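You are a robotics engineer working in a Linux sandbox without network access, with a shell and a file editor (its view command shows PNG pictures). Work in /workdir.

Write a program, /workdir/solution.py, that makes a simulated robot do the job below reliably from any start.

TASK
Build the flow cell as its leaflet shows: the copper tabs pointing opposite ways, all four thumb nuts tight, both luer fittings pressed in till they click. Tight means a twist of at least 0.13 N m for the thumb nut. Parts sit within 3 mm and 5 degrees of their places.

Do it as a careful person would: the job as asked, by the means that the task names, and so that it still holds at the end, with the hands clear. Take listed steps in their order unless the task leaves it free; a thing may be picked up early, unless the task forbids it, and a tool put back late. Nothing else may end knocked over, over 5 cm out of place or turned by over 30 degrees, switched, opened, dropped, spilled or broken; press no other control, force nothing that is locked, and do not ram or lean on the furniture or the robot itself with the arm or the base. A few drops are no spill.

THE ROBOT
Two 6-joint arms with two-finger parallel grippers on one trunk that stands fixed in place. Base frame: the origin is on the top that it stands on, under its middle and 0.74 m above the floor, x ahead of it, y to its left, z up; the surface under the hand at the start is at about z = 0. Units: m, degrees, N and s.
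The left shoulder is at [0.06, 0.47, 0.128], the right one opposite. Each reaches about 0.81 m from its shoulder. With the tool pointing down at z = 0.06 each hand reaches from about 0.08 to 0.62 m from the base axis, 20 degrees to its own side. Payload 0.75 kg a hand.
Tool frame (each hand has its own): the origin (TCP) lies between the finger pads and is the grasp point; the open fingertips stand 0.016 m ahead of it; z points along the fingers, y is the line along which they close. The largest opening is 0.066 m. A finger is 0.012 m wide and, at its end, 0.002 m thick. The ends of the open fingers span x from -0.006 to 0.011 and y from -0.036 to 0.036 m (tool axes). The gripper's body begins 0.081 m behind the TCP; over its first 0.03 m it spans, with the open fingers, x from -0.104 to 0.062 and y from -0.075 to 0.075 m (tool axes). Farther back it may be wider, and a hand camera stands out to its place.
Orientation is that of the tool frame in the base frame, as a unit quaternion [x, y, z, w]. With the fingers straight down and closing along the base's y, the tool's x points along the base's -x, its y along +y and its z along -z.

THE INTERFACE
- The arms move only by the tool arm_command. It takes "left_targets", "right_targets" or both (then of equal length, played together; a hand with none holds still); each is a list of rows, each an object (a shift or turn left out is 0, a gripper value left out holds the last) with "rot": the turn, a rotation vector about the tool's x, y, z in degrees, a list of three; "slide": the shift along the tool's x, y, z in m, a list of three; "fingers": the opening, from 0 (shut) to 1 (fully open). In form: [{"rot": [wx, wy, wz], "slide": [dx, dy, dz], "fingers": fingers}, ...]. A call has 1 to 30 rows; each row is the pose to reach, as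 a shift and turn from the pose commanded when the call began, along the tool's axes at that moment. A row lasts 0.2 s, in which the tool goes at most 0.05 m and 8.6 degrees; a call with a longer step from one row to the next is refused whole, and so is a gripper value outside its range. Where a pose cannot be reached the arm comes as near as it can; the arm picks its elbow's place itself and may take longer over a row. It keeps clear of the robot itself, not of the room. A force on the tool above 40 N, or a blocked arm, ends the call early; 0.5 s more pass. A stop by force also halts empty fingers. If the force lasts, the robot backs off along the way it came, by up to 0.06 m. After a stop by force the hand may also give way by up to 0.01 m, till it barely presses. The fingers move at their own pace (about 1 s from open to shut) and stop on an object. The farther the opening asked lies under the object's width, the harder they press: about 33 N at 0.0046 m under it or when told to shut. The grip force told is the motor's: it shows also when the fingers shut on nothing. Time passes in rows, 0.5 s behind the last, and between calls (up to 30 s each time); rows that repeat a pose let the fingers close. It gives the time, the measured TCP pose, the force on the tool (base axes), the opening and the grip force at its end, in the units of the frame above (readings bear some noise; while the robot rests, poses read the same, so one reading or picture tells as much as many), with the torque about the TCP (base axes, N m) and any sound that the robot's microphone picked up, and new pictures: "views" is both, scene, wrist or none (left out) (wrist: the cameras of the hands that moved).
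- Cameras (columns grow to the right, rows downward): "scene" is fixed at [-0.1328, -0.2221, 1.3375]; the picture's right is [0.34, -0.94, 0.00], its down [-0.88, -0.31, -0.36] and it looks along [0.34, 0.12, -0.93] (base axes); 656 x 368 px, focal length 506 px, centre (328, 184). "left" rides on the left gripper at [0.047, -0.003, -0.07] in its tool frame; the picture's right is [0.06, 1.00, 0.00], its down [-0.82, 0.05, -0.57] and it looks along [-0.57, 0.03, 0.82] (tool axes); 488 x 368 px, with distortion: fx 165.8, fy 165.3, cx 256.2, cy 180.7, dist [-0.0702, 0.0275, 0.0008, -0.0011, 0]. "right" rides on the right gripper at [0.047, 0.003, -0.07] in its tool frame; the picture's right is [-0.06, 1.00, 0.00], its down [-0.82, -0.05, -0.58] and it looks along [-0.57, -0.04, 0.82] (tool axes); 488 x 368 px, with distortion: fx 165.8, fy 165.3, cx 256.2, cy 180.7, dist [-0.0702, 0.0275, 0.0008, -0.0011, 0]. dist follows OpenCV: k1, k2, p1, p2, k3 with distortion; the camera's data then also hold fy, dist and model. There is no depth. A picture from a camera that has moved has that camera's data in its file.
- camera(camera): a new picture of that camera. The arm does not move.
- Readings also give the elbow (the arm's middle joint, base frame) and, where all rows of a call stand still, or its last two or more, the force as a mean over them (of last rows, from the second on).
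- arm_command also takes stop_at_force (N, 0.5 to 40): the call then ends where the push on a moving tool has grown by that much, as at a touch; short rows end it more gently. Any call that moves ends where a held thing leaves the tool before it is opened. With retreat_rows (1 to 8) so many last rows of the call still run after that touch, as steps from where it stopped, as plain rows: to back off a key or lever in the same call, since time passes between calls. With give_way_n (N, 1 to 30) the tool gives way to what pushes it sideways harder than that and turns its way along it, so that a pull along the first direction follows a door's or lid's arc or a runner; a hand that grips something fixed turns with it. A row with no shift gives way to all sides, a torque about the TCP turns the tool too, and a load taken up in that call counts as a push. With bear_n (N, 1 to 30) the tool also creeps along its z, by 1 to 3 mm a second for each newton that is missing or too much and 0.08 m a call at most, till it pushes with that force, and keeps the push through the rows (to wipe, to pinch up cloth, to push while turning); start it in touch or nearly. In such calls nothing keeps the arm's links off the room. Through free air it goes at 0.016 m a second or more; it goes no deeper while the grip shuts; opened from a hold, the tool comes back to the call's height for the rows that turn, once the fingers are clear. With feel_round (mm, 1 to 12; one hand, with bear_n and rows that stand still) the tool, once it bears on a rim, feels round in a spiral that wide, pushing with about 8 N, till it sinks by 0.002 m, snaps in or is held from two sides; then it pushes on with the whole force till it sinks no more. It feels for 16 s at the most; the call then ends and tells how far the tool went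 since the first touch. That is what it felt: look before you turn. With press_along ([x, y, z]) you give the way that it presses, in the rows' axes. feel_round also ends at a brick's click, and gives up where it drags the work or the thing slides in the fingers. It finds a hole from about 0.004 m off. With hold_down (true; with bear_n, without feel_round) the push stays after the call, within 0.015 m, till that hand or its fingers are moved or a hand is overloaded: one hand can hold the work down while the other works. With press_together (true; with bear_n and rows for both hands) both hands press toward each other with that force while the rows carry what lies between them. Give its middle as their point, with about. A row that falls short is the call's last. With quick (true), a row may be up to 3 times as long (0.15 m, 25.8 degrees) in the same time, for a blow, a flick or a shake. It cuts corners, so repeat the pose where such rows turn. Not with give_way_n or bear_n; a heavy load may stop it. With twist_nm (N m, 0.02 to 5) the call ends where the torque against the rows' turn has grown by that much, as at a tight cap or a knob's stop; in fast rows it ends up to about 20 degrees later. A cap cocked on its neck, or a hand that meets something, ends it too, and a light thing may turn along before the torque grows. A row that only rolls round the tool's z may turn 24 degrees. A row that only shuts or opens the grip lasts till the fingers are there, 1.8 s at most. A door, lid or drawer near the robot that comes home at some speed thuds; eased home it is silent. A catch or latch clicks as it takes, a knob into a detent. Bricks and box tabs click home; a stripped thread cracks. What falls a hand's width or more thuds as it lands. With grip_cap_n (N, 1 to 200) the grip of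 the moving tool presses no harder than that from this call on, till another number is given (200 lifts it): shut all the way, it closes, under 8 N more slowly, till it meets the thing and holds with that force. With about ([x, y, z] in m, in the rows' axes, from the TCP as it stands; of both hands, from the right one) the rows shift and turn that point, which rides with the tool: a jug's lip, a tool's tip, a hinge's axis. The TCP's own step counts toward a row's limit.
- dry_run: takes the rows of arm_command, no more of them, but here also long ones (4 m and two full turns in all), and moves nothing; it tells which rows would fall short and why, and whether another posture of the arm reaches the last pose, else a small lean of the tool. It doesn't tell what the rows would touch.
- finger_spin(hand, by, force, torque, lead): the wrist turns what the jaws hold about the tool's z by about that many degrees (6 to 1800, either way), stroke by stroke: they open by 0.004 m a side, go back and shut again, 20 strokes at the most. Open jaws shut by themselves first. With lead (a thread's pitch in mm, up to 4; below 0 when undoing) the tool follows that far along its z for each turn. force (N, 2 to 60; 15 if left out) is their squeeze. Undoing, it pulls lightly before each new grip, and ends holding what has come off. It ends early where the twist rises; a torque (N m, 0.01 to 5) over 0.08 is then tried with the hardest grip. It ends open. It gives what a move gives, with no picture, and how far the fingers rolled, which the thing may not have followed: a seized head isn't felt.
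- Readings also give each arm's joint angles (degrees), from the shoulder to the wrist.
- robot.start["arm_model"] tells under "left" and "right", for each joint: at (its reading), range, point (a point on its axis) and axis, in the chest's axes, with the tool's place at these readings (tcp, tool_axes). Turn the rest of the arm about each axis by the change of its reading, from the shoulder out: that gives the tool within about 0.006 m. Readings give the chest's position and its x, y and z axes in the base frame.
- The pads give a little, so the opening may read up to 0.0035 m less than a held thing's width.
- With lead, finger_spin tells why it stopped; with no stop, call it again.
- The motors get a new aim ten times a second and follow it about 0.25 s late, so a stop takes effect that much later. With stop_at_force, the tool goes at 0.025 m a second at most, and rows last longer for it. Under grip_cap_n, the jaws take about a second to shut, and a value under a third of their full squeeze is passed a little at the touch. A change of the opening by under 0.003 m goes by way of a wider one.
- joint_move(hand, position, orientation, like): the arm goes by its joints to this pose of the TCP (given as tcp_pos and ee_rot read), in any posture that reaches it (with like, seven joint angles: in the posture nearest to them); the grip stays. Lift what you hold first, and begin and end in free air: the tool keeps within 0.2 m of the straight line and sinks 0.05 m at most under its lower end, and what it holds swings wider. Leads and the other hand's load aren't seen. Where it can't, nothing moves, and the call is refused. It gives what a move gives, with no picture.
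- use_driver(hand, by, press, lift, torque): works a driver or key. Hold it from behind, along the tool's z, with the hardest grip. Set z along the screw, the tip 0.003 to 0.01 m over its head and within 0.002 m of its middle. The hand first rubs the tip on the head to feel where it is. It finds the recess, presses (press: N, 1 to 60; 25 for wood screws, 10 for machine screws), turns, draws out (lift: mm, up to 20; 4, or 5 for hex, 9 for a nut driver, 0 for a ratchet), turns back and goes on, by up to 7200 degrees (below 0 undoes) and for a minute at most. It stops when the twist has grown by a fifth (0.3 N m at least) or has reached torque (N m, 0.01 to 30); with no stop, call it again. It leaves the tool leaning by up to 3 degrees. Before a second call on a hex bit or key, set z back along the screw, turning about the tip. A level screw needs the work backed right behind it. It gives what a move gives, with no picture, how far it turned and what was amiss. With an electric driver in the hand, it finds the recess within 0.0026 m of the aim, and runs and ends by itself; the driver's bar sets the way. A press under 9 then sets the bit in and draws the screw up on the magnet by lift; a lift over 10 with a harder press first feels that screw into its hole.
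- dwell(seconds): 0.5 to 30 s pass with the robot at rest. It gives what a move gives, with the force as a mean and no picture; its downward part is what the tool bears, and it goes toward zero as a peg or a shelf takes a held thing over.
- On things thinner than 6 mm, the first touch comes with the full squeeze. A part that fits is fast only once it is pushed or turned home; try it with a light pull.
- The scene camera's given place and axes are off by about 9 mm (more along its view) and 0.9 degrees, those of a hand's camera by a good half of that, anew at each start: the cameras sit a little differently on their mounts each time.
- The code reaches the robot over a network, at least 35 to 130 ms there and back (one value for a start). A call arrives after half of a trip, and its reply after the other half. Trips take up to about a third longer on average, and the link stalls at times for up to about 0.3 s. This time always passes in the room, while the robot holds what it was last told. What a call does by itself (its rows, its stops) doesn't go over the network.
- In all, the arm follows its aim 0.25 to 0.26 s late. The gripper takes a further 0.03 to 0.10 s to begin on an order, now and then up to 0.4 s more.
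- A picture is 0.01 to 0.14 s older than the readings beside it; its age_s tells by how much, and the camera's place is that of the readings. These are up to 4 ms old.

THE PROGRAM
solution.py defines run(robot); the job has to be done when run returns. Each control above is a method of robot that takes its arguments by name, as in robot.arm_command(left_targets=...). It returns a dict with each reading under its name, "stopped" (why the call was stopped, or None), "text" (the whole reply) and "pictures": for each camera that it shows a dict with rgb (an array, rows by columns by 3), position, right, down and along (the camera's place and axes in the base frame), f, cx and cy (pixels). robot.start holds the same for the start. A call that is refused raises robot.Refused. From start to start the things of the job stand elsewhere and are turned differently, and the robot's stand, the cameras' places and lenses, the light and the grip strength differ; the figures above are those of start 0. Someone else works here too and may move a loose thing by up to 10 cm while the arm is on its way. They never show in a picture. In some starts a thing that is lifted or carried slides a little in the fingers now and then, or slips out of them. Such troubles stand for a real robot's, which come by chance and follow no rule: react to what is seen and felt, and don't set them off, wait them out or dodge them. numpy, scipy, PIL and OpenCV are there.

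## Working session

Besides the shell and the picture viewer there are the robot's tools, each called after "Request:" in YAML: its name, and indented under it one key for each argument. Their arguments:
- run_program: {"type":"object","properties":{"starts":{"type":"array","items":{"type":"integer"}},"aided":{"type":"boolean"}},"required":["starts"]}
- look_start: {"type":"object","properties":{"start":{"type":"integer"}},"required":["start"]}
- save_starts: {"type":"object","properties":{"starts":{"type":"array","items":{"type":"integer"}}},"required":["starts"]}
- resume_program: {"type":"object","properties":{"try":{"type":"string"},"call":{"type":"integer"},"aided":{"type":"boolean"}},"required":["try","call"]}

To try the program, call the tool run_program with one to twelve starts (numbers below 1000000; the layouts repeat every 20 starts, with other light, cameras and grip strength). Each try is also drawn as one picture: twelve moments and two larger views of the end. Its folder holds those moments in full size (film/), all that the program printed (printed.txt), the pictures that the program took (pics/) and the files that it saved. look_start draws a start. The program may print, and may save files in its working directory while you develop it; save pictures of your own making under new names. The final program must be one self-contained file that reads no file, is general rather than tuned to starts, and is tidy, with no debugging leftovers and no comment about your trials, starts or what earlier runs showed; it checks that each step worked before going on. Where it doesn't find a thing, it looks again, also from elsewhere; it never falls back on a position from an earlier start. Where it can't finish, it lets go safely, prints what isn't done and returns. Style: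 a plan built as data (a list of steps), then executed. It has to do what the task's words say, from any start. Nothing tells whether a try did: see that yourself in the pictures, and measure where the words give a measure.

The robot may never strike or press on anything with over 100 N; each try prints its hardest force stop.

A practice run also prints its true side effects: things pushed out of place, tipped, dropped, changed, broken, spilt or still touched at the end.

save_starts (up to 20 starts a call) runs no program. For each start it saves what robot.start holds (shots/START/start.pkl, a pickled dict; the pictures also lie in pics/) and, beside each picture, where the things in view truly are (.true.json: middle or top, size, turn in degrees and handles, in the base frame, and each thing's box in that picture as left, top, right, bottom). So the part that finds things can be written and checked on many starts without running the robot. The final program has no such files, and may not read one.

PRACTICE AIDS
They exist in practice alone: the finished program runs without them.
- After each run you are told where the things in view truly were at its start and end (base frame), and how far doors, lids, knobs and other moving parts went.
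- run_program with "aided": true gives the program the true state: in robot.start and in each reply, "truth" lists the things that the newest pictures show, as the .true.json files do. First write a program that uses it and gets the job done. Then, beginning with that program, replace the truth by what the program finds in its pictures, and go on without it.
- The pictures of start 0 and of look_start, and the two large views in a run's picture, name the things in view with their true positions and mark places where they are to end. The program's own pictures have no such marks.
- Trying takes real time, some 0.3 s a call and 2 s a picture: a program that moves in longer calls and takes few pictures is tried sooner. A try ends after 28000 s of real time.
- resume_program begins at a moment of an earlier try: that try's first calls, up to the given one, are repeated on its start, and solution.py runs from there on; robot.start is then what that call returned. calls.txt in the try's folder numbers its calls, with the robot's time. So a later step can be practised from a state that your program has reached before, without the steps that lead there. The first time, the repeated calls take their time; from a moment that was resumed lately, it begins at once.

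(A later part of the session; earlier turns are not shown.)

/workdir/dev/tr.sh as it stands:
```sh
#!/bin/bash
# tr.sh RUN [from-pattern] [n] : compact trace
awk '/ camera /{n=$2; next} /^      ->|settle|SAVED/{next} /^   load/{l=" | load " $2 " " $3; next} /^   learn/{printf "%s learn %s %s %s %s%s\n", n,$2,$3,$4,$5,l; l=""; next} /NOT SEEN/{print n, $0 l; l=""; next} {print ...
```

Request:
run_program:
  starts: [205,206,207,211,212,213,214,215,216,217,218,219]
  aided: true

```text
start 205: the program ran to its end; ended at 1886 s after 965 calls; force stops 0; side effects: none; picture: runs/030_start205/film.png
truly, at the start (base frame, m): cell base middle [0.279, -0.025, 0.041], turned -17.0 degrees; copper collector middle [0.12, 0.242, 0.016], turned 117.0 degrees; graphite electrode middle [0.159, -0.212, 0.018], turned -92.0 degrees; gasket middle [0.261, 0.162, 0.016], turned -63.0 degrees; flow frame middle [0.181, 0.122, 0.019], turned -63.0 degrees; membrane plate middle [0.154, -0.337, 0.016], turned -92.0 degrees; flow frame middle [0.249, -0.216, 0.019], turned -92.0 degrees; gasket middle [0.285, 0.314, 0.016], turned -63.0 degrees; graphite electrode middle [0.342, 0.203, 0.018], turned -63.0 degrees; copper collector middle [0.244, -0.35, 0.016], turned -92.0 degrees; end plate middle [0.205, 0.274, 0.02], turned -63.0 degrees; carbon felt block middle [0.339, -0.219, 0.019], turned -92.0 degrees; thumb nut middle [0.142, -0.108, 0.008], turned -154.0 degrees; thumb nut middle [0.461, -0.032, 0.008], turned -124.0 degrees; thumb nut middle [0.419, -0.178, 0.008], turned 156.0 degrees; thumb nut middle [0.482, 0.248, 0.008], turned -40.0 degrees
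truly, at the end (base frame, m): cell base middle [0.279, -0.026, 0.041], turned -17.0 degrees; copper collector middle [0.288, -0.029, 0.058], turned -17.0 degrees; graphite electrode middle [0.279, -0.026, 0.028], turned 162.0 degrees; gasket middle [0.279, -0.026, 0.032], turned -17.0 degrees; flow frame middle [0.279, -0.026, 0.046], turned -17.0 degrees; membrane plate middle [0.279, -0.026, 0.041], turned 163.0 degrees; flow frame middle [0.278, -0.027, 0.037], turned 163.0 degrees; gasket middle [0.279, -0.027, 0.051], turned -17.0 degrees; graphite electrode middle [0.279, -0.027, 0.055], turned -17.0 degrees; copper collector middle [0.269, -0.023, 0.025], turned 163.0 degrees; end plate middle [0.279, -0.026, 0.064], turned -17.0 degrees; thumb nut middle [0.319, -0.017, 0.077], turned 167.0 degrees; thumb nut middle [0.307, -0.057, 0.077], turned -87.0 degrees; thumb nut middle [0.238, -0.036, 0.077], turned -154.0 degrees; thumb nut middle [0.25, 0.004, 0.077], turned -72.0 degrees; luer fitting middle [0.267, -0.023, 0.076], turned -114.0 degrees
press_in luer: the luer won't go in
The flow cell is built.

start 206: the program ran to its end; ended at 2251 s after 1250 calls; force stops 0; side effects: none; picture: runs/030_start206/film.png
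truly, at the start (base frame, m): cell base middle [0.361, -0.033, 0.041], turned -66.0 degrees; copper collector middle [0.26, 0.25, 0.016], turned 90.0 degrees; graphite electrode middle [0.262, -0.228, 0.018], turned -84.0 degrees; gasket middle [0.35, 0.115, 0.016], turned -90.0 degrees; flow frame middle [0.26, 0.115, 0.019], turned -90.0 degrees; membrane plate middle [0.275, -0.352, 0.016], turned -84.0 degrees; flow frame middle [0.352, -0.218, 0.019], turned -84.0 degrees; gasket middle [0.44, 0.24, 0.016], turned -90.0 degrees; graphite electrode middle [0.44, 0.115, 0.018], turned -90.0 degrees; copper collector middle [0.366, -0.353, 0.016], turned -84.0 degrees; end plate middle [0.35, 0.24, 0.02], turned -90.0 degrees; carbon felt block middle [0.441, -0.209, 0.019], turned -84.0 degrees; thumb nut middle [0.569, 0.257, 0.008], turned 173.0 degrees; thumb nut middle [0.144, -0.028, 0.008], turned -142.0 degrees; thumb nut middle [0.231, -0.02, 0.008], turned 47.0 degrees; thumb nut middle [0.132, 0.04, 0.008], turned 98.0 degrees
truly, at the end (base frame, m): cell base middle [0.356, -0.037, 0.041], turned -67.0 degrees; copper collector middle [0.352, -0.028, 0.025], turned 113.0 degrees; graphite electrode middle [0.356, -0.037, 0.028], turned -66.0 degrees; gasket middle [0.356, -0.037, 0.032], turned -66.0 degrees; flow frame middle [0.356, -0.038, 0.046], turned -67.0 degrees; membrane plate middle [0.356, -0.037, 0.041], turned -66.0 degrees; flow frame middle [0.356, -0.037, 0.036], turned -66.0 degrees; gasket middle [0.356, -0.037, 0.051], turned -66.0 degrees; graphite electrode middle [0.356, -0.038, 0.054], turned -67.0 degrees; copper collector middle [0.359, -0.047, 0.058], turned -67.0 degrees; end plate middle [0.356, -0.038, 0.064],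 turned -67.0 degrees; thumb nut middle [0.351, -0.079, 0.077], turned 57.0 degrees; thumb nut middle [0.322, -0.013, 0.077], turned 49.0 degrees; thumb nut middle [0.389, -0.062, 0.077], turned -26.0 degrees; thumb nut middle [0.361, 0.004, 0.077], turned -62.0 degrees; luer fitting middle [0.35, -0.026, 0.076], turned 14.0 degrees
The flow cell is built.

start 207: the program ran to its end; ended at 1968 s after 1065 calls; force stops 0; side effects: none; picture: runs/030_start207/film.png
truly, at the start (base frame, m): cell base middle [0.134, -0.111, 0.041], turned -73.0 degrees; copper collector middle [0.244, 0.178, 0.016], turned 94.0 degrees; graphite electrode middle [0.21, -0.319, 0.018], turned -73.0 degrees; gasket middle [0.342, 0.049, 0.016], turned -86.0 degrees; flow frame middle [0.252, 0.043, 0.019], turned -86.0 degrees; membrane plate middle [0.247, -0.439, 0.016], turned -73.0 degrees; flow frame middle [0.296, -0.293, 0.019], turned -73.0 degrees; gasket middle [0.424, 0.18, 0.016], turned -86.0 degrees; graphite electrode middle [0.432, 0.055, 0.018], turned -86.0 degrees; copper collector middle [0.336, -0.421, 0.016], turned -73.0 degrees; end plate middle [0.334, 0.174, 0.02], turned -86.0 degrees; carbon felt block middle [0.382, -0.266, 0.019], turned -73.0 degrees; thumb nut middle [0.402, -0.109, 0.008], turned 9.0 degrees; thumb nut middle [0.513, -0.419, 0.008], turned -60.0 degrees; thumb nut middle [0.348, -0.17, 0.008], turned 140.0 degrees; thumb nut middle [0.377, -0.068, 0.008], turned -80.0 degrees
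truly, at the end (base frame, m): cell base middle [0.134, -0.114, 0.041], turned -72.0 degrees; copper collector middle [0.131, -0.105, 0.025], turned 108.0 degrees; graphite electrode middle [0.134, -0.115, 0.028], turned -72.0 degrees; gasket middle [0.133, -0.115, 0.031], turned -72.0 degrees; flow frame middle [0.133, -0.115, 0.046], turned 108.0 degrees; membrane plate middle [0.133, -0.115, 0.041], turned -72.0 degrees; flow frame middle [0.134, -0.115, 0.036], turned 108.0 degrees; gasket middle [0.134, -0.115, 0.051], turned -72.0 degrees; graphite electrode middle [0.133, -0.114, 0.054], turned -72.0 degrees; copper collector middle [0.137, -0.124, 0.058], turned -72.0 degrees; end plate middle [0.134, -0.115, 0.064], turned -72.0 degrees; thumb nut middle [0.165, -0.142, 0.077], turned -59.0 degrees; thumb nut middle [0.125, -0.155, 0.077], turned -123.0 degrees; thumb nut middle [0.143, -0.074, 0.076], turned -77.0 degrees; thumb nut middle [0.103, -0.087, 0.077], turned 37.0 degrees; luer fitting middle [0.138, -0.127, 0.076], turned 172.0 degrees
run_down 3: the nut isn't down yet
The flow cell is built.

start 211: the program ran to its end; ended at 2470 s after 763 calls; force stops 0; side effects: none; picture: runs/030_start211/film.png
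truly, at the start (base frame, m): cell base middle [0.265, -0.016, 0.041], turned -11.0 degrees; copper collector middle [0.242, 0.304, 0.016], turned 88.0 degrees; graphite electrode middle [0.279, -0.218, 0.018], turned -89.0 degrees; gasket middle [0.326, 0.166, 0.016], turned -92.0 degrees; flow frame middle [0.236, 0.169, 0.019], turned -92.0 degrees; membrane plate middle [0.282, -0.343, 0.016], turned -89.0 degrees; flow frame middle [0.369, -0.216, 0.019], turned -89.0 degrees; gasket middle [0.421, 0.287, 0.016], turned -92.0 degrees; graphite electrode middle [0.416, 0.162, 0.018], turned -92.0 degrees; copper collector middle [0.372, -0.351, 0.016], turned -89.0 degrees; end plate middle [0.331, 0.29, 0.02], turned -92.0 degrees; carbon felt block middle [0.459, -0.214, 0.019], turned -89.0 degrees; thumb nut middle [0.479, -0.042, 0.008], turned 12.0 degrees; thumb nut middle [0.177, -0.126, 0.008], turned 103.0 degrees; thumb nut middle [0.072, -0.141, 0.008], turned -16.0 degrees; thumb nut middle [0.534, 0.244, 0.008], turned -43.0 degrees
truly, at the end (base frame, m): cell base middle [0.265, -0.016, 0.041], turned -11.0 degrees; copper collector middle [0.255, -0.013, 0.025], turned 169.0 degrees; graphite electrode middle [0.265, -0.016, 0.029], turned 170.0 degrees; gasket middle [0.265, -0.016, 0.032], turned -11.0 degrees; flow frame middle [0.265, -0.016, 0.037], turned -11.0 degrees; membrane plate middle [0.265, -0.016, 0.042], turned 169.0 degrees; flow frame middle [0.265, -0.016, 0.046], turned 169.0 degrees; gasket middle [0.266, -0.015, 0.051], turned -11.0 degrees; graphite electrode middle [0.265, -0.015, 0.055], turned -11.0 degrees; copper collector middle [0.274, -0.017, 0.058], turned -11.0 degrees; end plate middle [0.266, -0.016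, 0.064], turned -11.0 degrees; thumb nut middle [0.479, -0.042, 0.008], turned 12.0 degrees; thumb nut middle [0.177, -0.126, 0.008], turned 103.0 degrees; thumb nut middle [0.072, -0.141, 0.008], turned -16.0 degrees; thumb nut middle [0.534, 0.244, 0.008], turned -43.0 degrees; luer fitting middle [0.121, -0.27, 0.015], turned 96.0 degrees
stack end plate: the end plate slipped out of the fingers
stack end plate: no end plate is to be seen
stack end plate: no end plate is to be seen
stack end plate: no end plate is to be seen
stack end plate: no end plate is to be seen
stack end plate: no end plate is to be seen
Not done: stack end plate, bed_down end plate, put_on 0, run_down 0, put_on 1, run_down 1, put_on 2, run_down 2, put_on 3, run_down 3, tighten 0, tighten 1, tighten 2, tighten 3, tighten 0, tighten 1, tighten 2, tighten 3, press_in luer, press_in luer

start 212: the program ran to its end; ended at 1972 s after 1081 calls; force stops 0; side effects: none; picture: runs/030_start212/film.png
truly, at the start (base frame, m): cell base middle [0.304, -0.139, 0.041], turned -95.0 degrees; copper collector middle [0.142, 0.145, 0.016], turned 114.0 degrees; graphite electrode middle [0.28, -0.306, 0.018], turned -89.0 degrees; gasket middle [0.28, 0.06, 0.016], turned -66.0 degrees; flow frame middle [0.198, 0.022, 0.019], turned -66.0 degrees; membrane plate middle [0.281, -0.431, 0.016], turned -89.0 degrees; flow frame middle [0.37, -0.305, 0.019], turned -89.0 degrees; gasket middle [0.31, 0.211, 0.016], turned -66.0 degrees; graphite electrode middle [0.362, 0.097, 0.018], turned -66.0 degrees; copper collector middle [0.371, -0.44, 0.016], turned -89.0 degrees; end plate middle [0.228, 0.173, 0.02], turned -66.0 degrees; carbon felt block middle [0.46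, -0.304, 0.019], turned -89.0 degrees; thumb nut middle [0.153, -0.202, 0.008], turned 39.0 degrees; thumb nut middle [0.417, -0.181, 0.008], turned -126.0 degrees; thumb nut middle [0.396, -0.081, 0.008], turned 74.0 degrees; thumb nut middle [0.212, -0.093, 0.008], turned 84.0 degrees
truly, at the end (base frame, m): cell base middle [0.303, -0.14, 0.041], turned -94.0 degrees; copper collector middle [0.303, -0.13, 0.025], turned 86.0 degrees; graphite electrode middle [0.303, -0.141, 0.028], turned -94.0 degrees; gasket middle [0.303, -0.14, 0.032], turned -94.0 degrees; flow frame middle [0.302, -0.14, 0.046], turned -94.0 degrees; membrane plate middle [0.303, -0.139, 0.041], turned -94.0 degrees; flow frame middle [0.303, -0.139, 0.037], turned -94.0 degrees; gasket middle [0.303, -0.14, 0.051], turned -93.0 degrees; graphite electrode middle [0.302, -0.14, 0.054], turned -94.0 degrees; copper collector middle [0.301, -0.151, 0.058], turned -94.0 degrees; end plate middle [0.303, -0.14, 0.064], turned -94.0 degrees; thumb nut middle [0.284, -0.103, 0.077], turned -114.0 degrees; thumb nut middle [0.321, -0.177, 0.077], turned -124.0 degrees; thumb nut middle [0.279, -0.174, 0.077], turned -112.0 degrees; thumb nut middle [0.326, -0.106, 0.077], turned 4.0 degrees; luer fitting middle [0.304, -0.127, 0.076], turned 11.0 degrees
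The flow cell is built.

start 213: the program ran to its end; ended at 2684 s after 1529 calls; force stops 0; side effects: none; picture: runs/030_start213/film.png
truly, at the start (base frame, m): cell base middle [0.306, -0.028, 0.041], turned -87.0 degrees; copper collector middle [0.254, 0.25, 0.016], turned 100.0 degrees; graphite electrode middle [0.26, -0.175, 0.018], turned -90.0 degrees; gasket middle [0.367, 0.133, 0.016], turned -80.0 degrees; flow frame middle [0.278, 0.117, 0.019], turned -80.0 degrees; membrane plate middle [0.26, -0.3, 0.016], turned -90.0 degrees; flow frame middle [0.35, -0.175, 0.019], turned -90.0 degrees; gasket middle [0.433, 0.272, 0.016], turned -80.0 degrees; graphite electrode middle [0.455, 0.149, 0.018], turned -80.0 degrees; copper collector middle [0.35, -0.31, 0.016], turned -90.0 degrees; end plate middle [0.344, 0.256, 0.02], turned -80.0 degrees; carbon felt block middle [0.44, -0.175, 0.019], turned -90.0 degrees; thumb nut middle [0.39, -0.03, 0.008], turned 156.0 degrees; thumb nut middle [0.547, -0.321, 0.008], turned -136.0 degrees; thumb nut middle [0.14, -0.11, 0.008], turned -111.0 degrees; thumb nut middle [0.162, -0.036, 0.008], turned 44.0 degrees
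truly, at the end (base frame, m): cell base middle [0.307, -0.033, 0.041], turned -91.0 degrees; copper collector middle [0.307, -0.023, 0.058], turned 89.0 degrees; graphite electrode middle [0.306, -0.032, 0.028], turned -91.0 degrees; gasket middle [0.307, -0.033, 0.032], turned -91.0 degrees; flow frame middle [0.307, -0.033, 0.046], turned -91.0 degrees; membrane plate middle [0.307, -0.033, 0.041], turned -91.0 degrees; flow frame middle [0.307, -0.033, 0.037], turned -91.0 degrees; gasket middle [0.306, -0.033, 0.051], turned -91.0 degrees; graphite electrode middle [0.307, -0.033, 0.055], turned -90.0 degrees; copper collector middle [0.307, -0.043, 0.025], turned -91.0 degrees; end plate middle [0.307, -0.033, 0.064], turned -91.0 degrees; thumb nut middle [0.285, -0.068, 0.077], turned 105.0 degrees; thumb nut middle [0.328, 0.003, 0.077], turned -101.0 degrees; thumb nut middle [0.327, -0.069, 0.077], turned -99.0 degrees; thumb nut middle [0.286, 0.004, 0.077], turned 82.0 degrees; luer fitting middle [0.306, -0.046, 0.076], turned 162.0 degrees
tighten 2: the fingers didn't get round the nut
tighten 2: the nut isn't tight yet
tighten 3: the nut isn't tight yet
The flow cell is built.

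start 214: the program ran to its end; ended at 2394 s after 1267 calls; force stops 0; side effects: none; picture: runs/030_start214/film.png
truly, at the start (base frame, m): cell base middle [0.138, -0.239, 0.041], turned 14.0 degrees; copper collector middle [0.26, 0.05, 0.016], turned 90.0 degrees; graphite electrode middle [0.26, -0.375, 0.018], turned -90.0 degrees; gasket middle [0.35, -0.085, 0.016], turned -90.0 degrees; flow frame middle [0.26, -0.085, 0.019], turned -90.0 degrees; membrane plate middle [0.26, -0.5, 0.016], turned -90.0 degrees; flow frame middle [0.35, -0.375, 0.019], turned -90.0 degrees; gasket middle [0.44, 0.04, 0.016], turned -90.0 degrees; graphite electrode middle [0.44, -0.085, 0.018], turned -90.0 degrees; copper collector middle [0.35, -0.51, 0.016], turned -90.0 degrees; end plate middle [0.35, 0.04, 0.02], turned -90.0 degrees; carbon felt block middle [0.44, -0.375, 0.019], turned -90.0 degrees; thumb nut middle [0.399, 0.125, 0.008], turned -54.0 degrees; thumb nut middle [0.389, -0.268, 0.008], turned -72.0 degrees; thumb nut middle [0.312, -0.249, 0.008], turned -2.0 degrees; luer fitting middle [0.279, -0.181, 0.015], turned 30.0 degrees
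truly, at the end (base frame, m): cell base middle [0.138, -0.243, 0.041], turned 14.0 degrees; copper collector middle [0.128, -0.245, 0.025], turned -166.0 degrees; graphite electrode middle [0.138, -0.242, 0.028], turned 14.0 degrees; gasket middle [0.138, -0.242, 0.032], turned 14.0 degrees; flow frame middle [0.139, -0.242, 0.037], turned -165.0 degrees; membrane plate middle [0.138, -0.243, 0.041], turned 14.0 degrees; flow frame middle [0.137, -0.242, 0.046], turned -166.0 degrees; gasket middle [0.138, -0.243, 0.051], turned 14.0 degrees; graphite electrode middle [0.138, -0.243, 0.054], turned 14.0 degrees; copper collector middle [0.148, -0.24, 0.058], turned 15.0 degrees; end plate middle [0.139, -0.242, 0.064], turned 15.0 degrees; carbon felt block middle [0.138, -0.242, 0.046], turned -166.0 degrees; thumb nut middle [0.098, -0.231, 0.077], turned 174.0 degrees; thumb nut middle [0.178, -0.254, 0.077], turned 81.0 degrees; thumb nut middle [0.168, -0.213, 0.077], turned -135.0 degrees; thumb nut middle [0.108, -0.272, 0.077], turned 86.0 degrees
stack copper: the copper slipped out of the fingers
stack copper: the copper slipped out of the fingers
press_in luer: the luer didn't click
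press_in luer: the luer didn't click
press_in luer: the fingers didn't get hold of the lying luer
press_in luer: the fingers didn't get hold of the lying luer
press_in luer: the fingers didn't get hold of the lying luer
press_in luer: the fingers didn't get hold of the lying luer
Not done: press_in luer

start 215: the program ran to its end; ended at 1835 s after 978 calls; force stops 0; side effects: none; picture: runs/030_start215/film.png
truly, at the start (base frame, m): cell base middle [0.346, -0.131, 0.041], turned 140.0 degrees; copper collector middle [0.205, 0.198, 0.016], turned 90.0 degrees; graphite electrode middle [0.259, -0.3, 0.018], turned -92.0 degrees; gasket middle [0.296, 0.063, 0.016], turned -90.0 degrees; flow frame middle [0.206, 0.063, 0.019], turned -90.0 degrees; membrane plate middle [0.255, -0.425, 0.016], turned -92.0 degrees; flow frame middle [0.349, -0.303, 0.019], turned -92.0 degrees; gasket middle [0.385, 0.189, 0.016], turned -90.0 degrees; graphite electrode middle [0.386, 0.064, 0.018], turned -90.0 degrees; copper collector middle [0.345, -0.438, 0.016], turned -92.0 degrees; end plate middle [0.295, 0.188, 0.02], turned -90.0 degrees; carbon felt block middle [0.439, -0.306, 0.019], turned -92.0 degrees; thumb nut middle [0.47, -0.14, 0.008], turned -119.0 degrees; thumb nut middle [0.541, -0.406, 0.008], turned -128.0 degrees; thumb nut middle [0.323, -0.028, 0.008], turned -89.0 degrees; thumb nut middle [0.47, -0.039, 0.008], turned -142.0 degrees
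truly, at the end (base frame, m): cell base middle [0.344, -0.132, 0.041], turned 141.0 degrees; copper collector middle [0.352, -0.138, 0.025], turned -39.0 degrees; graphite electrode middle [0.344, -0.133, 0.028], turned 141.0 degrees; gasket middle [0.344, -0.132, 0.051], turned 141.0 degrees; flow frame middle [0.344, -0.133, 0.046], turned 141.0 degrees; membrane plate middle [0.345, -0.133, 0.041], turned 141.0 degrees; flow frame middle [0.344, -0.132, 0.037], turned 141.0 degrees; gasket middle [0.344, -0.132, 0.032], turned -39.0 degrees; graphite electrode middle [0.344, -0.132, 0.055], turned -39.0 degrees; copper collector middle [0.337, -0.126, 0.058], turned 141.0 degrees; end plate middle [0.344, -0.132, 0.064], turned -40.0 degrees; thumb nut middle [0.386, -0.138, 0.077], turned -165.0 degrees; thumb nut middle [0.303, -0.126, 0.077], turned -81.0 degrees; thumb nut middle [0.329, -0.093, 0.077], turned 11.0 degrees; thumb nut middle [0.359, -0.171, 0.077], turned -112.0 degrees; luer fitting middle [0.334, -0.124, 0.076], turned 37.0 degrees
The flow cell is built.

start 216: the program ran to its end; ended at 2277 s after 1294 calls; force stops 0; side effects: none; picture: runs/030_start216/film.png
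truly, at the start (base frame, m): cell base middle [0.303, -0.04, 0.041], turned -85.0 degrees; copper collector middle [0.193, 0.259, 0.016], turned 84.0 degrees; graphite electrode middle [0.26, -0.175, 0.018], turned -90.0 degrees; gasket middle [0.268, 0.115, 0.016], turned -96.0 degrees; flow frame middle [0.178, 0.125, 0.019], turned -96.0 degrees; membrane plate middle [0.26, -0.3, 0.016], turned -90.0 degrees; flow frame middle [0.35, -0.175, 0.019], turned -90.0 degrees; gasket middle [0.371, 0.229, 0.016], turned -96.0 degrees; graphite electrode middle [0.357, 0.105, 0.018], turned -96.0 degrees; copper collector middle [0.35, -0.31, 0.016], turned -90.0 degrees; end plate middle [0.282, 0.239, 0.02], turned -96.0 degrees; carbon felt block middle [0.44, -0.175, 0.019], turned -90.0 degrees; thumb nut middle [0.143, -0.024, 0.008], turned -117.0 degrees; thumb nut middle [0.123, -0.223, 0.008], turned 73.0 degrees; thumb nut middle [0.211, -0.088, 0.008], turned -9.0 degrees; thumb nut middle [0.431, -0.044, 0.008], turned 74.0 degrees
truly, at the end (base frame, m): cell base middle [0.308, -0.04, 0.041], turned -79.0 degrees; copper collector middle [0.305, -0.03, 0.058], turned 101.0 degrees; graphite electrode middle [0.308, -0.04, 0.028], turned -79.0 degrees; gasket middle [0.308, -0.04, 0.032], turned -79.0 degrees; flow frame middle [0.307, -0.039, 0.046], turned -79.0 degrees; membrane plate middle [0.307, -0.04, 0.041], turned -79.0 degrees; flow frame middle [0.308, -0.04, 0.037], turned -79.0 degrees; gasket middle [0.307, -0.04, 0.051], turned -79.0 degrees; graphite electrode middle [0.308, -0.04, 0.055], turned -79.0 degrees; copper collector middle [0.309, -0.049, 0.025], turned -79.0 degrees; end plate middle [0.307, -0.04, 0.064], turned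 -79.0 degrees; thumb nut middle [0.294, -0.079, 0.077], turned -98.0 degrees; thumb nut middle [0.335, -0.071, 0.077], turned 126.0 degrees; thumb nut middle [0.28, -0.009, 0.077], turned -6.0 degrees; thumb nut middle [0.321, -0.001, 0.077], turned -3.0 degrees; luer fitting middle [0.305, -0.028, 0.076], turned 73.0 degrees
run_down 0: the nut isn't down yet
run_down 1: the nut isn't down yet
press_in luer: the luer didn't click
press_in luer: the luer didn't click
The flow cell is built.

start 217: the program ran to its end; ended at 2740 s after 1425 calls; force stops 0; side effects: none; picture: runs/030_start217/film.png
truly, at the start (base frame, m): cell base middle [0.2, -0.224, 0.041], turned -159.0 degrees; copper collector middle [0.21, 0.116, 0.016], turned 80.0 degrees; graphite electrode middle [0.254, -0.418, 0.018], turned -85.0 degrees; gasket middle [0.275, -0.033, 0.016], turned -100.0 degrees; flow frame middle [0.186, -0.017, 0.019], turned -100.0 degrees; membrane plate middle [0.264, -0.543, 0.016], turned -85.0 degrees; flow frame middle [0.343, -0.411, 0.019], turned -85.0 degrees; gasket middle [0.385, 0.074, 0.016], turned -100.0 degrees; graphite electrode middle [0.363, -0.049, 0.018], turned -100.0 degrees; copper collector middle [0.355, -0.545, 0.016], turned -85.0 degrees; end plate middle [0.297, 0.09, 0.02], turned -100.0 degrees; carbon felt block middle [0.433, -0.403, 0.019], turned -85.0 degrees; thumb nut middle [0.363, -0.281, 0.008], turned -168.0 degrees; thumb nut middle [0.533, -0.499, 0.008], turned -176.0 degrees; thumb nut middle [0.455, -0.254, 0.008], turned 60.0 degrees; thumb nut middle [0.325, -0.183, 0.008], turned -84.0 degrees
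truly, at the end (base frame, m): cell base middle [0.199, -0.227, 0.041], turned -159.0 degrees; copper collector middle [0.19, -0.232, 0.025], turned -159.0 degrees; graphite electrode middle [0.199, -0.228, 0.028], turned -159.0 degrees; gasket middle [0.2, -0.227, 0.032], turned -160.0 degrees; flow frame middle [0.2, -0.227, 0.037], turned -159.0 degrees; flow frame middle [0.199, -0.228, 0.046], turned -160.0 degrees; gasket middle [0.199, -0.227, 0.051], turned 21.0 degrees; graphite electrode middle [0.2, -0.227, 0.054], turned -159.0 degrees; copper collector middle [0.209, -0.224, 0.058], turned 20.0 degrees; end plate middle [0.2, -0.227, 0.064], turned 21.0 degrees; carbon felt block middle [0.199, -0.228, 0.046], turned -160.0 degrees; thumb nut middle [0.24, -0.234, 0.077], turned 38.0 degrees; thumb nut middle [0.158, -0.22, 0.077], turned -155.0 degrees; thumb nut middle [0.173, -0.26, 0.077], turned 2.0 degrees; thumb nut middle [0.226, -0.195, 0.077], turned 166.0 degrees; luer fitting middle [0.187, -0.231, 0.076], turned -36.0 degrees
inlay felt: the fingers didn't get hold of the felt
press_in luer: the fingers didn't get hold of the luer
press_in luer: the fingers didn't get hold of the luer
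press_in luer: the fingers didn't get hold of the luer
press_in luer: the fingers didn't get hold of the luer
press_in luer: the fingers didn't get hold of the luer
press_in luer: the fingers didn't get hold of the luer
Not done: press_in luer

start 218: the program ran to its end; ended at 2919 s after 1747 calls; force stops 0; side effects: none; picture: runs/030_start218/film.png
truly, at the start (base frame, m): cell base middle [0.273, -0.021, 0.041], turned -93.0 degrees; copper collector middle [0.267, 0.275, 0.016], turned 82.0 degrees; graphite electrode middle [0.267, -0.173, 0.018], turned -89.0 degrees; gasket middle [0.337, 0.129, 0.016], turned -98.0 degrees; flow frame middle [0.248, 0.142, 0.019], turned -98.0 degrees; membrane plate middle [0.269, -0.298, 0.016], turned -89.0 degrees; flow frame middle [0.357, -0.171, 0.019], turned -89.0 degrees; gasket middle [0.444, 0.24, 0.016], turned -98.0 degrees; graphite electrode middle [0.426, 0.116, 0.018], turned -98.0 degrees; copper collector middle [0.359, -0.306, 0.016], turned -89.0 degrees; end plate middle [0.355, 0.253, 0.02], turned -98.0 degrees; carbon felt block middle [0.447, -0.17, 0.019], turned -89.0 degrees; thumb nut middle [0.132, -0.049, 0.008], turned 71.0 degrees; thumb nut middle [0.476, -0.002, 0.008], turned 71.0 degrees; thumb nut middle [0.415, -0.048, 0.008], turned 74.0 degrees; thumb nut middle [0.183, -0.08, 0.008], turned 100.0 degrees
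truly, at the end (base frame, m): cell base middle [0.274, -0.024, 0.041], turned -94.0 degrees; copper collector middle [0.275, -0.013, 0.025], turned 86.0 degrees; graphite electrode middle [0.274, -0.023, 0.028], turned -94.0 degrees; gasket middle [0.273, -0.024, 0.032], turned -95.0 degrees; flow frame middle [0.274, -0.023, 0.046], turned -95.0 degrees; membrane plate middle [0.274, -0.023, 0.041], turned -95.0 degrees; flow frame middle [0.274, -0.024, 0.036], turned -95.0 degrees; gasket middle [0.274, -0.023, 0.051], turned -95.0 degrees; graphite electrode middle [0.273, -0.024, 0.054], turned -95.0 degrees; copper collector middle [0.273, -0.034, 0.058], turned -94.0 degrees; end plate middle [0.274, -0.024, 0.064], turned -94.0 degrees; thumb nut middle [0.255, 0.014, 0.077], turned -21.0 degrees; thumb nut middle [0.25, -0.058, 0.077], turned -26.0 degrees; thumb nut middle [0.297, 0.011, 0.077], turned -120.0 degrees; thumb nut middle [0.292, -0.061, 0.077], turned 29.0 degrees; luer fitting middle [0.273, -0.037, 0.076], turned 82.0 degrees
tighten 0: the nut isn't tight yet
tighten 0: the nut isn't tight yet
tighten 0: the nut isn't tight yet
tighten 0: the nut isn't tight yet
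tighten 3: the nut isn't tight yet
The flow cell is built.

start 219: the program ran to its end; ended at 2014 s after 1101 calls; force stops 0; side effects: none; picture: runs/030_start219/film.png
truly, at the start (base frame, m): cell base middle [0.289, -0.034, 0.041], turned -82.0 degrees; copper collector middle [0.226, 0.261, 0.016], turned 91.0 degrees; graphite electrode middle [0.187, -0.187, 0.018], turned -92.0 degrees; gasket middle [0.317, 0.127, 0.016], turned -89.0 degrees; flow frame middle [0.227, 0.126, 0.019], turned -89.0 degrees; membrane plate middle [0.182, -0.312, 0.016], turned -92.0 degrees; flow frame middle [0.277, -0.19, 0.019], turned -92.0 degrees; gasket middle [0.406, 0.253, 0.016], turned -89.0 degrees; graphite electrode middle [0.407, 0.128, 0.018], turned -89.0 degrees; copper collector middle [0.272, -0.325, 0.016], turned -92.0 degrees; end plate middle [0.316, 0.252, 0.02], turned -89.0 degrees; carbon felt block middle [0.367, -0.193, 0.019], turned -92.0 degrees; thumb nut middle [0.423, 0.013, 0.008], turned 72.0 degrees; thumb nut middle [0.165, 0.028, 0.008], turned -35.0 degrees; thumb nut middle [0.382, 0.003, 0.008], turned 81.0 degrees; thumb nut middle [0.394, -0.08, 0.008], turned 62.0 degrees
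truly, at the end (base frame, m): cell base middle [0.289, -0.034, 0.041], turned -82.0 degrees; copper collector middle [0.288, -0.024, 0.058], turned 98.0 degrees; graphite electrode middle [0.289, -0.034, 0.055], turned -81.0 degrees; gasket middle [0.289, -0.033, 0.032], turned -82.0 degrees; flow frame middle [0.29, -0.034, 0.046], turned -82.0 degrees; membrane plate middle [0.289, -0.033, 0.042], turned -82.0 degrees; flow frame middle [0.29, -0.033, 0.037], turned -82.0 degrees; gasket middle [0.289, -0.033, 0.051], turned -82.0 degrees; graphite electrode middle [0.289, -0.034, 0.028], turned -82.0 degrees; copper collector middle [0.29, -0.044, 0.025], turned -82.0 degrees; end plate middle [0.29, -0.034, 0.064], turned -82.0 degrees; thumb nut middle [0.305, 0.005, 0.077], turned 131.0 degrees; thumb nut middle [0.263, -0.001, 0.077], turned -100.0 degrees; thumb nut middle [0.274, -0.073, 0.077], turned -176.0 degrees; thumb nut middle [0.315, -0.066, 0.077], turned 81.0 degrees; luer fitting middle [0.292, -0.047, 0.076], turned 148.0 degrees
The flow cell is built.
```

```bash
cd /workdir; bash dev/tr.sh 030_start211 | awk '/STEP stack end plate attempt 0/{p=1} p' | head -40 | cut -c1-170
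```

```text
STEP stack end plate attempt 0 call 311
 candidate end plate 0.66 [337. 284. 15. 86.1 0. ]
CHOICE end plate left 0.25 tilt 0 [337. 284. 15. 86.1 0. ] call 314
 spot end plate [337. 284. 15. 86.1 0. ] [(0.75, [340.0, 292.0, 87.0])]
316 learn end plate 0.97 1.0
CHOICE end plate left 0.25 tilt 0 [339. 292.2 15. 87. 0. ] call 316
318 learn end plate 0.91 1.0
 at grip [-0.1 -1.1 -0. -0. -0.1 -0.1] 2.6
 width 0.0574 32.8
326 learn cell 0.76 0.78 innov | load 0.76 0.91
 grope 0.46 0.78
328 learn cell 1.0 0.18 innov | load 0.78 0.93
333 learn cell 1.0 0.18 innov | load 0.83 0.93
 miss [-0.8 0. -1.4 0.1 0.1 -0. ] [1.2, -2.5, -1.2]
 # 334 arm_command stopped in row 17 (left hand): the held thing left the tool; the commanded pose is now the measured one
 DROP end plate from [338.9 292.1 14.9 86.9 0. ] at [273.5 -15.8 97.3 -11.6 179.6] None stopped in row 17 (left hand): the held thing left the tool; the commanded pose is
TROUBLE stack end plate the end plate slipped out of the fingers
 truth: [('cell', [265, -16, 41], -11.0, 0), ('nut', [479, -42, 8], 12.0, 0), ('nut', [177, -126, 8], 103.0, 0), ('nut', [72, -141, 8], -16.0, 0), ('nut', [534, 244, 8], 
STEP stack end plate attempt 1 call 335
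 candidate end plate 0.46 [160. 293. 15. -0. 0.]
 candidate end plate 0.4 [169. 158. 15. 23.5 0. ]
CHOICE end plate left 0.73 tilt 20 [160. 293. 15. -0. 0.] call 364
 spot end plate [160. 293. 15. -0. 0.] []
 spot end plate [160. 293. 15. -0. 0.] []
 candidate end plate 0.4 [154. 152. 15. 15.7 0. ]
CHOICE end plate left 0.29 tilt 0 [154. 152. 15. 15.7 0. ] call 399
 spot end plate [154. 152. 15. 15.7 0. ] []
 spot end plate [154. 152. 15. 15.7 0. ] []
TROUBLE stack end plate no end plate is to be seen
 truth: [('cell', [265, -16, 41], -11.0, 0), ('nut', [479, -42, 8], 12.0, 0), ('nut', [177, -126, 8], 103.0, 0), ('nut', [72, -141, 8], -16.0, 0), ('nut', [534, 244, 8], 
STEP stack end plate attempt 2 call 433
 candidate end plate 0.47 [160. 296. 15. -0. 0.]
 candidate end plate 0.41 [154. 155. 15. 15.7 0. ]
CHOICE end plate left 0.74 tilt 20 [160. 296. 15. -0. 0.] call 462
 spot end plate [160. 296. 15. -0. 0.] []
 spot end plate [160. 296. 15. -0. 0.] []
TROUBLE stack end plate no end plate is to be seen
 truth: [('cell', [265, -16, 41], -11.0, 0), ('nut', [479, -42, 8], 12.0, 0), ('nut', [177, -126, 8], 103.0, 0), ('nut', [72, -141, 8], -16.0, 0), ('nut', [534, 244, 8], 
STEP stack end plate attempt 3 call 498
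 candidate end plate 0.46 [160. 293. 15. -0. 0.]
```

```bash
cd /workdir; bash dev/tr.sh 030_start214 | awk '/STEP press_in/{p=1} p' | grep -v "truth\|candidate" | head -130 | cut -c1-170
```

```text
STEP press_in luer attempt 0 call 1055
CHOICE luer right 0.69 tilt 10 [ 272. -177.6 0. -0. 0. ] call 1058
 spot luer [ 272. -177.6 0. -0. 0. ] [(0.7, [269.0, -184.0, -0.0])]
1060 learn luer 0.94 1.0 innov
 stance 1062 luer [ 270.3 -184.2 0.6 -0. 0.1] 0.91 0.42
CHOICE luer right 0.69 tilt 10 [ 270.3 -184.2 0. -0. 0. ] call 1062
1064 learn luer 0.89 1.0 innov
 at grip [-0.2 -0.1 -0.7 -0.2 -0. 0.2] 2.9
 width 0.0114 31.7
1074 learn cell 0.94 0.84 innov | load 0.89 0.47
1076 learn cell 0.91 0.75 innov | load 0.89 0.47
1078 learn end plate 0.85 0.32 | load 0.89 0.48
1081 learn end plate 0.93 0.28 | load 0.95 0.47
 miss [ 0.6 -0.3 -0.6 0. -0. 0.2] [0.6, 0.9, 3.0]
 dip 0 [0. 0.]
 grope 0.69 0.83
1083 learn end plate 0.87 0.26 | load 0.83 0.47
 miss [ 1.4 -0.5 -7.1 -1.2 -0.9 -0.2] [1.7, -0.1, 4.8]
 # 1084 arm_command heard: snap
 press [ 0.3 -0.3 -8.4 -1.3 -0.8 0.1] 14.8 snap
1085 learn end plate 0.8 0.26 | load 0.89 0.45
 miss [ 0.4 -0.4 -8.3 -1.4 -0.9 0.1] [0.7, -3.0, 14.8]
STEP press_in luer attempt 0 call 1088
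CHOICE luer right 1.22 tilt 35 [ 201.1 -623. 0. -0. 0. ] call 1088
 spot luer [ 201.1 -623. 0. -0. 0. ] [(0.43, [194.0, -620.0, -0.0]), (0.3, [205.0, -604.0, -0.0])]
1092 learn luer 0.86 1.0 innov
 stance 1094 luer [ 196.2 -618.9 1.4 -0. 0. ] 0.83 0.08
 stance 1096 luer [ 194.7 -618.9 1. 0. 0.1] 0.86 0.56
CHOICE luer right 1.18 tilt 35 [ 194.7 -618.9 0. -0. 0. ] call 1096
1099 learn luer 0.8 1.0 innov
 at grip [ 0.3 0.7 -0.5 0.1 0.1 -0.1] 3.4
 width 0.0115 31.9
 grope 0.48 0.78
1108 learn cell 0.93 1.0 innov | load 0.78 0.6
1110 learn cell 0.93 0.78 innov | load 0.92 0.6
1112 NOT SEEN glimpse end plate 0.64 0.24 | load 0.91 0.6
1116 learn end plate 0.67 0.17 | load 0.87 0.6
 miss [ 0.4 -1.1 -0.1 0.1 -0.2 -0.5] [0.7, 0.2, 2.1]
 dip 0 [0. 0.]
1118 learn end plate 0.92 0.07 | load 0.8 0.6
 miss [-0.2 0.7 -5.5 0.2 -0. 0.1] [1.5, -0.1, 4.4]
 press [-0.2 0.7 -5.8 0.2 -0. 0.3] 10.6 
 press [-0.2 0.8 -5.9 0.2 0. 0.4] 13.6 
 press [-0.3 0.5 -6.1 0.4 0.2 0.4] 17.3 
 press [-0.4 0.6 -6.3 0.5 0.5 0.5] 24.3 
TROUBLE press_in luer the luer didn't click
STEP press_in luer attempt 1 call 1123
1126 learn cell 0.93 0.96 innov | load 0.88 0.6
1128 learn cell 0.93 0.79 innov | load 0.85 0.6
1130 NOT SEEN glimpse end plate 0.62 0.24 | load 0.84 0.6
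1132 learn end plate 0.75 0.16 | load 0.92 0.6
 miss [ 0.3 -0.6 -0.2 -0. -0. -0.7] [0.6, -0.4, 2.2]
 dip 0 [0. 0.]
1134 learn end plate 0.93 0.08 | load 0.79 0.6
 miss [-0.8 0. -5.8 -0.1 -0.2 0.4] [0.7, 0.7, 5.1]
 press [-0.9 0.1 -6.1 -0. 0.1 0.4] 12.8 
 press [-0.9 0.2 -6.3 -0. 0.1 0.4] 15.6 
 press [-1. 0.1 -6.2 -0. 0.3 0.5] 17.6 
 press [-1. 0.2 -6.3 -0. 0.3 0.6] 22.3 
 press [-1.2 0.2 -6.6 0.1 0.5 0.5] 28.5 
TROUBLE press_in luer the luer didn't click
 # 1145 arm_command right hand out of reach, approached as far as the arm can: row 6 (row 6: the arm would meet the robot's body; short by 0.004 m and 0.0 degrees)
 # 1146 arm_command right hand out of reach, approached as far as the arm can: row 8 (row 8: the arm would meet the robot's body; short by 0.003 m and 0.0 degrees)
 # 1147 arm_command right hand out of reach, approached as far as the arm can: row 8 (row 8: the arm would meet the robot's body; short by 0.003 m and 0.0 degrees)
 # 1148 arm_command right hand out of reach, approached as far as the arm can: row 2 (row 2: the arm would meet the robot's body; short by 0.004 m and 0.0 degrees)
 # 1149 arm_command right hand out of reach, approached as far as the arm can: row 2 (row 2: the arm would meet the robot's body; short by 0.003 m and 0.0 degrees)
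 # 1150 arm_command right hand out of reach, approached as far as the arm can: row 3 (row 3: the arm would meet the robot's body; short by 0.004 m and 0.0 degrees)
 # 1151 arm_command right hand out of reach, approached as far as the arm can: row 2 (row 2: the arm would meet the robot's body; short by 0.003 m and 0.0 degrees)
 # 1152 arm_command right hand out of reach, approached as far as the arm can: row 3 (row 3: the arm would meet the robot's body; short by 0.003 m and 0.0 degrees)
STEP press_in luer attempt 2 call 1153
CHOICE luer right 1.19 tilt 35 [ 195.9 -619.4 0.7 0. 0. ] call 1153
 spot luer [ 195.9 -619.4 0.7 0. 0. ] [(0.48, [182.0, -622.0, -0.0])]
1155 NOT SEEN luer 0.67 1.0
 stance 1157 lying luer [ 178.5 -627.4 8.6 44.4 0. ] 0.84 0.27
CHOICE luer right 1.37 tilt 38 [ 178.5 -627.4 0. 44.4 0. ] call 1157
1159 learn lying luer 0.97 1.0
1165 learn lying luer 0.91 1.0
1171 learn lying luer 0.91 1.0
 at grip [-16.1 -11.2 -15.6 1.7 -0.7 -1.4] 3.3
TROUBLE press_in luer the fingers didn't get hold of the lying luer
STEP press_in luer attempt 3 call 1180
CHOICE luer right 1.44 tilt 38 [ 175.9 -631. 2.5 44.5 0.1] call 1180
 spot lying luer [ 175.9 -631. 2.5 44.5 0.1] [(0.48, [179.0, -626.0, -0.0])]
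1182 NOT SEEN luer 0.73 1.0
 # 1183 arm_command right hand out of reach, approached as far as the arm can: row 6 (row 6: the arm would meet the robot's body; short by 0.012 m and 0.0 degrees)
 stance 1184 lying luer [ 175.6 -629.2 4.1 43.9 0. ] 0.98 0.35
CHOICE luer right 1.42 tilt 38 [ 175.6 -629.2 0. 43.9 0. ] call 1184
1187 learn lying luer 0.97 1.0
1193 learn lying luer 1.0 1.0
1199 learn lying luer 0.94 1.0
 at grip [-21.5 -10.1 -27.5 1.8 -0.6 -1.4] 2.3
TROUBLE press_in luer the fingers didn't get hold of the lying luer
STEP press_in luer attempt 4 call 1208
CHOICE luer right 1.43 tilt 38 [ 174.6 -631.1 1.3 44.8 0.1] call 1208
 spot lying luer [ 174.6 -631.1 1.3 44.8 0.1] [(0.49, [179.0, -624.0, -0.0])]
1210 NOT SEEN luer 0.75 1.0
 stance 1212 lying luer [ 175.1 -628.2 4.2 44. 0. ] 0.98 0.32
CHOICE luer right 1.39 tilt 38 [ 175.1 -628.2 0. 44. 0. ] call 1212
1215 learn lying luer 0.96 1.0
1221 learn lying luer 0.89 1.0
1227 learn lying luer 1.0 1.0
 at grip [-21.6 -8.3 -27.9 1.9 -0.8 -1.5] 2.2
TROUBLE press_in luer the fingers didn't get hold of the lying luer
STEP press_in luer attempt 5 call 1236
CHOICE luer right 1.42 tilt 38 [ 174.5 -630.2 1.6 44.5 0.1] call 1236
 spot lying luer [ 174.5 -630.2 1.6 44.5 0.1] [(0.5, [177.0, -625.0, -0.0])]
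1238 NOT SEEN luer 0.78 1.0
 stance 1240 lying luer [ 174.4 -628.3 3.2 43.2 0. ] 0.99 0.32
CHOICE luer right 1.43 tilt 38 [ 174.4 -628.3 0. 43.2 0. ] call 1240
1243 learn lying luer 0.98 1.0
1249 learn lying luer 0.95 1.0
1255 learn lying luer 0.91 1.0
 at grip [-21.8 -10.5 -27.5 2.1 -0.7 -1.2] 2.9
TROUBLE press_in luer the fingers didn't get hold of the lying luer
```

```bash
cd /workdir; bash dev/tr.sh 030_start217 | awk '/STEP press_in/{p++} p>1' | head -50 | cut -c1-200
```

```text
STEP press_in luer attempt 0 call 1253
CHOICE luer right 1.24 tilt 28 [ 189.5 -608.2 0. -0. 0. ] call 1253
 spot luer [ 189.5 -608.2 0. -0. 0. ] [(0.5, [156.0, -596.0, -0.0])]
1256 learn luer 0.93 1.0 innov
 # 1257 arm_command right hand out of reach, approached as far as the arm can: row 5 (row 5: the arm would meet the robot's body; short by 0.014 m and 0.0 degrees)
 stance 1258 luer [ 157.3 -595.5 1. -0. 0.1] 1.01 0.13
 stance 1260 luer [ 156.7 -595. 0.8 0. 0.1] 0.93 0.44
CHOICE luer right 1.58 tilt 20 [ 156.7 -595. 0. -0. 0. ] call 1260
1263 learn luer 0.91 1.0 innov
1269 learn luer 0.88 1.0 innov
1275 learn luer 0.91 1.0 innov
 # 1281 arm_command right hand out of reach, approached as far as the arm can: row 7 (row 7: the arm would meet the robot's body; short by 0.008 m and 0.0 degrees)
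 at grip [ 19.4 8.7 -38.2 -0.2 0.1 -3.1] 2.9
TROUBLE press_in luer the fingers didn't get hold of the luer
 truth: [('cell', [199, -227, 41], -159.0, 0), ('luer', [164, -591, 15], 53.0, 0)]
STEP press_in luer attempt 1 call 1284
CHOICE luer right 1.57 tilt 20 [ 157. -594.7 0.6 0. 0.2] call 1284
 spot luer [ 157. -594.7 0.6 0. 0.2] [(0.55, [157.0, -595.0, -0.0])]
1286 learn luer 0.91 1.0 innov
 stance 1288 luer [ 157. -594.7 0.5 0. 0.1] 1.01 0.22
CHOICE luer right 1.57 tilt 20 [ 157. -594.7 0. -0. 0. ] call 1288
1290 learn luer 0.87 1.0 innov
1296 learn luer 0.9 1.0 innov
1302 learn luer 0.89 1.0 innov
 # 1308 arm_command right hand out of reach, approached as far as the arm can: row 12 (row 12: the arm would meet the robot's body; short by 0.005 m and 0.0 degrees)
 at grip [ 19.7 6.3 -39.2 0.8 0.1 -3.6] 3.2
TROUBLE press_in luer the fingers didn't get hold of the luer
 truth: [('cell', [199, -227, 41], -159.0, 0), ('luer', [164, -591, 15], 53.0, 0)]
STEP press_in luer attempt 2 call 1311
CHOICE luer right 1.56 tilt 20 [ 157.8 -593.9 1.1 0. 0.2] call 1311
 spot luer [ 157.8 -593.9 1.1 0. 0.2] [(0.58, [158.0, -592.0, -0.0])]
1313 learn luer 0.87 1.0 innov
 stance 1315 luer [ 158.1 -594.2 0.8 -0. 0.1] 0.98 0.15
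CHOICE luer right 1.55 tilt 20 [ 158.1 -594.2 0. -0. 0. ] call 1315
1317 learn luer 0.97 1.0 innov
1323 learn luer 0.93 1.0 innov
1329 learn luer 0.96 1.0 innov
 at grip [ 18. 9.1 -38.8 1.2 0.4 -3.7] 2.5
TROUBLE press_in luer the fingers didn't get hold of the luer
 truth: [('cell', [199, -227, 41], -159.0, 0), ('luer', [164, -591, 15], 53.0, 0)]
STEP press_in luer attempt 3 call 1338
CHOICE luer right 1.52 tilt 20 [ 158.7 -594.3 0.2 0. 0.2] call 1338
 spot luer [ 158.7 -594.3 0.2 0. 0.2] [(0.57, [160.0, -592.0, -0.0])]
1340 learn luer 0.93 1.0 innov
 stance 1342 luer [ 159.2 -593.6 0.9 -0. 0.1] 0.86 0.12
 stance 1344 luer [ 159.1 -594.1 1.9 -0. 0.1] 0.87 0.62
CHOICE luer right 1.52 tilt 20 [ 159.1 -594.1 0. -0. 0. ] call 1344
1347 learn luer 0.97 1.0 innov
1353 learn luer 0.97 1.0 innov
1359 learn luer 0.98 1.0 innov
```

```bash
cd /workdir; grep -H "DROP" runs/02[2-7]*/trace.txt runs/030*/trace.txt | tr -s ' ' | cut -c6-150; echo; grep -H "pat 0.048" runs/02[2-7]*/trace.txt runs/030*/trace.txt | tr -s ' '| cut -c6-100; grep -h "CHECK" runs/030*/trace.txt | awk '{k=$2; s=($2=="end")?$4:$3; if(!(k in m)||s<m[k])m[k]=s} END{for(k in m)print k,m[k]}'; grep -h " ring " runs/030*/trace.txt | awk '{print $3}' | sort -n | tail -8 | xargs; grep -H "leant\|blocked" runs/030*/trace.txt | cut -c1-200 | head
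```

```text
025_start41/trace.txt: DROP end plate from [314.5 180.4 14.9 71.2 0. ] at [ 313.9 184.2 69.3 -109. 152.2] None stopped in row 7 (left hand): the 
025_start43/trace.txt: DROP luer from [ 433. -262.5 -0.2 0. 0.1] at [ 436.2 -262.2 37.9 30.7 179.2] None stopped in row 4 (right hand): the held 
025_start57/trace.txt: DROP graphite from [ 251.1 -417.4 15. 95.3 0. ] at [ 250.2 -413.7 67.2 95.4 179.4] None None
027_start61/trace.txt: DROP frame from [ 341.3 -271.1 14.9 90.3 0. ] at [371.9 -95.4 158.7 90.7 179.4] thud stopped in row 11 (right hand): the h
027_start61/trace.txt: DROP nut from [ 385.1 -174.3 -2.2 -0.1 0. ] at [ 384.3 -174.9 57.7 29.6 179.4] None stopped in row 1 (right hand): the hel
027_start61/trace.txt: DROP nut from [ 456.3 -158.8 -1.3 -0.1 0. ] at [ 454.9 -161. 57.2 30. 179.4] None None
027_start64/trace.txt: DROP end plate from [304.3 240.3 15.2 92.4 0.1] at [304.7 243.8 70.9 -87. 160.2] None stopped in row 6 (left hand): the he
027_start64/trace.txt: DROP nut from [411.8 -18.2 -1. 0. 0. ] at [379.6 -23. 142.4 -70.9 152. ] thud stopped in row 9 (left hand): the held thing
027_start70/trace.txt: DROP graphite from [447.9 170.4 15.1 94.5 0.1] at [446.1 168.3 64.9 -85.6 170.3] None stopped in row 7 (left hand): the he
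030_start211/trace.txt: DROP end plate from [338.9 292.1 14.9 86.9 0. ] at [273.5 -15.8 97.3 -11.6 179.6] None stopped in row 17 (left hand): the
030_start214/trace.txt: DROP copper from [254.2 34.4 14.9 89.5 0.1] at [247.9 16.6 139.5 100. 152.3] None stopped in row 8 (right hand): the held
030_start214/trace.txt: DROP copper from [ 337.9 -504.4 15. -90.5 0.1] at [ 320.9 -468.3 137.4 -66.5 151.6] None stopped in row 9 (right hand): t

025_start41/trace.txt: pat 0.048 False [-2.4 0.5 2.8] 10.3
025_start43/trace.txt: pat 0.048 False [-1.4 0.9 1.4] 12.8
025_start46/trace.txt: pat 0.048 False [ 0.3 -0.8 1. ] 13.0
025_start47/trace.txt: pat 0.048 False [ 0.4 -0.1 -0.2] 15.2
025_start49/trace.txt: pat 0.048 False [ 0.4 -0.4 0. ] 13.0
025_start49/trace.txt: pat 0.048 False [ 1. -1.5 -3. ] 12.5
025_start50/trace.txt: pat 0.048 False [-0.9 -0.7 1.6] 12.7
025_start52/trace.txt: pat 0.048 False [1.6 0.6 0.7] 16.4
025_start52/trace.txt: pat 0.048 False [-0.2 -0.1 0.4] 15.8
025_start54/trace.txt: pat 0.048 False [ 0.8 -0.2 0.2] 15.0
025_start56/trace.txt: pat 0.048 False [-0.8 0. 0.8] 12.5
025_start59/trace.txt: pat 0.048 False [-0.9 0.2 2. ] 9.7
026_start60/trace.txt: pat 0.048 [-0.4 -2.1 0.1] 10.8
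026_start72/trace.txt: pat 0.048 [ 1.5 -3.5 1.2] 10.7
027_start62/trace.txt: pat 0.048 [ 0.7 -0.8 1.2] 9.4
027_start64/trace.txt: pat 0.048 [1. 4.2 0.6] 13.7
027_start65/trace.txt: pat 0.048 [ 0.8 -0.1 0.2] 8.4
027_start65/trace.txt: pat 0.048 [-0.5 -0.3 0.7] 11.8
027_start66/trace.txt: pat 0.048 [-3.8 -4.5 -7.8] 0.0
027_start66/trace.txt: pat 0.048 [-0.6 -2.1 -4.4] 12.0
027_start66/trace.txt: pat 0.048 [-1.1 -0.3 -4.6] 5.1
027_start67/trace.txt: pat 0.048 [ 0.3 -1.2 0.9] 13.1
027_start75/trace.txt: pat 0.048 [ 1.8 -2.9 1.4] 12.2
027_start83/trace.txt: pat 0.048 [ -0.4 -23.2 4.3] 11.4
027_start83/trace.txt: pat 0.048 [ -0.8 -23.7 3.2] 11.1
027_start83/trace.txt: pat 0.048 [ 2. -27.1 3.2] 13.0
027_start83/trace.txt: pat 0.048 [ 2. -26.2 2.1] 12.0
030_start205/trace.txt: pat 0.048 [0.3 1. 0.1] 11.4
030_start205/trace.txt: pat 0.048 [0. 0.8 0.2] 12.5
030_start205/trace.txt: pat 0.048 [ 0.6 -0.5 0.8] 12.2
030_start207/trace.txt: pat 0.048 [0.2 0.3 1.3] 5.5
030_start214/trace.txt: pat 0.048 [1.5 0.5 0.5] 21.4
030_start219/trace.txt: pat 0.048 [ 0.3 0.9 -0.5] 12.7
030_start219/trace.txt: pat 0.048 [-0.1 -0.5 -0.2] 11.7
end 0.75
membrane 0.91
gasket 0.86
frame 0.91
graphite 0.61
copper 0.9
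0.024 0.024 0.024 0.024 0.024 0.025 0.026 0.029
```

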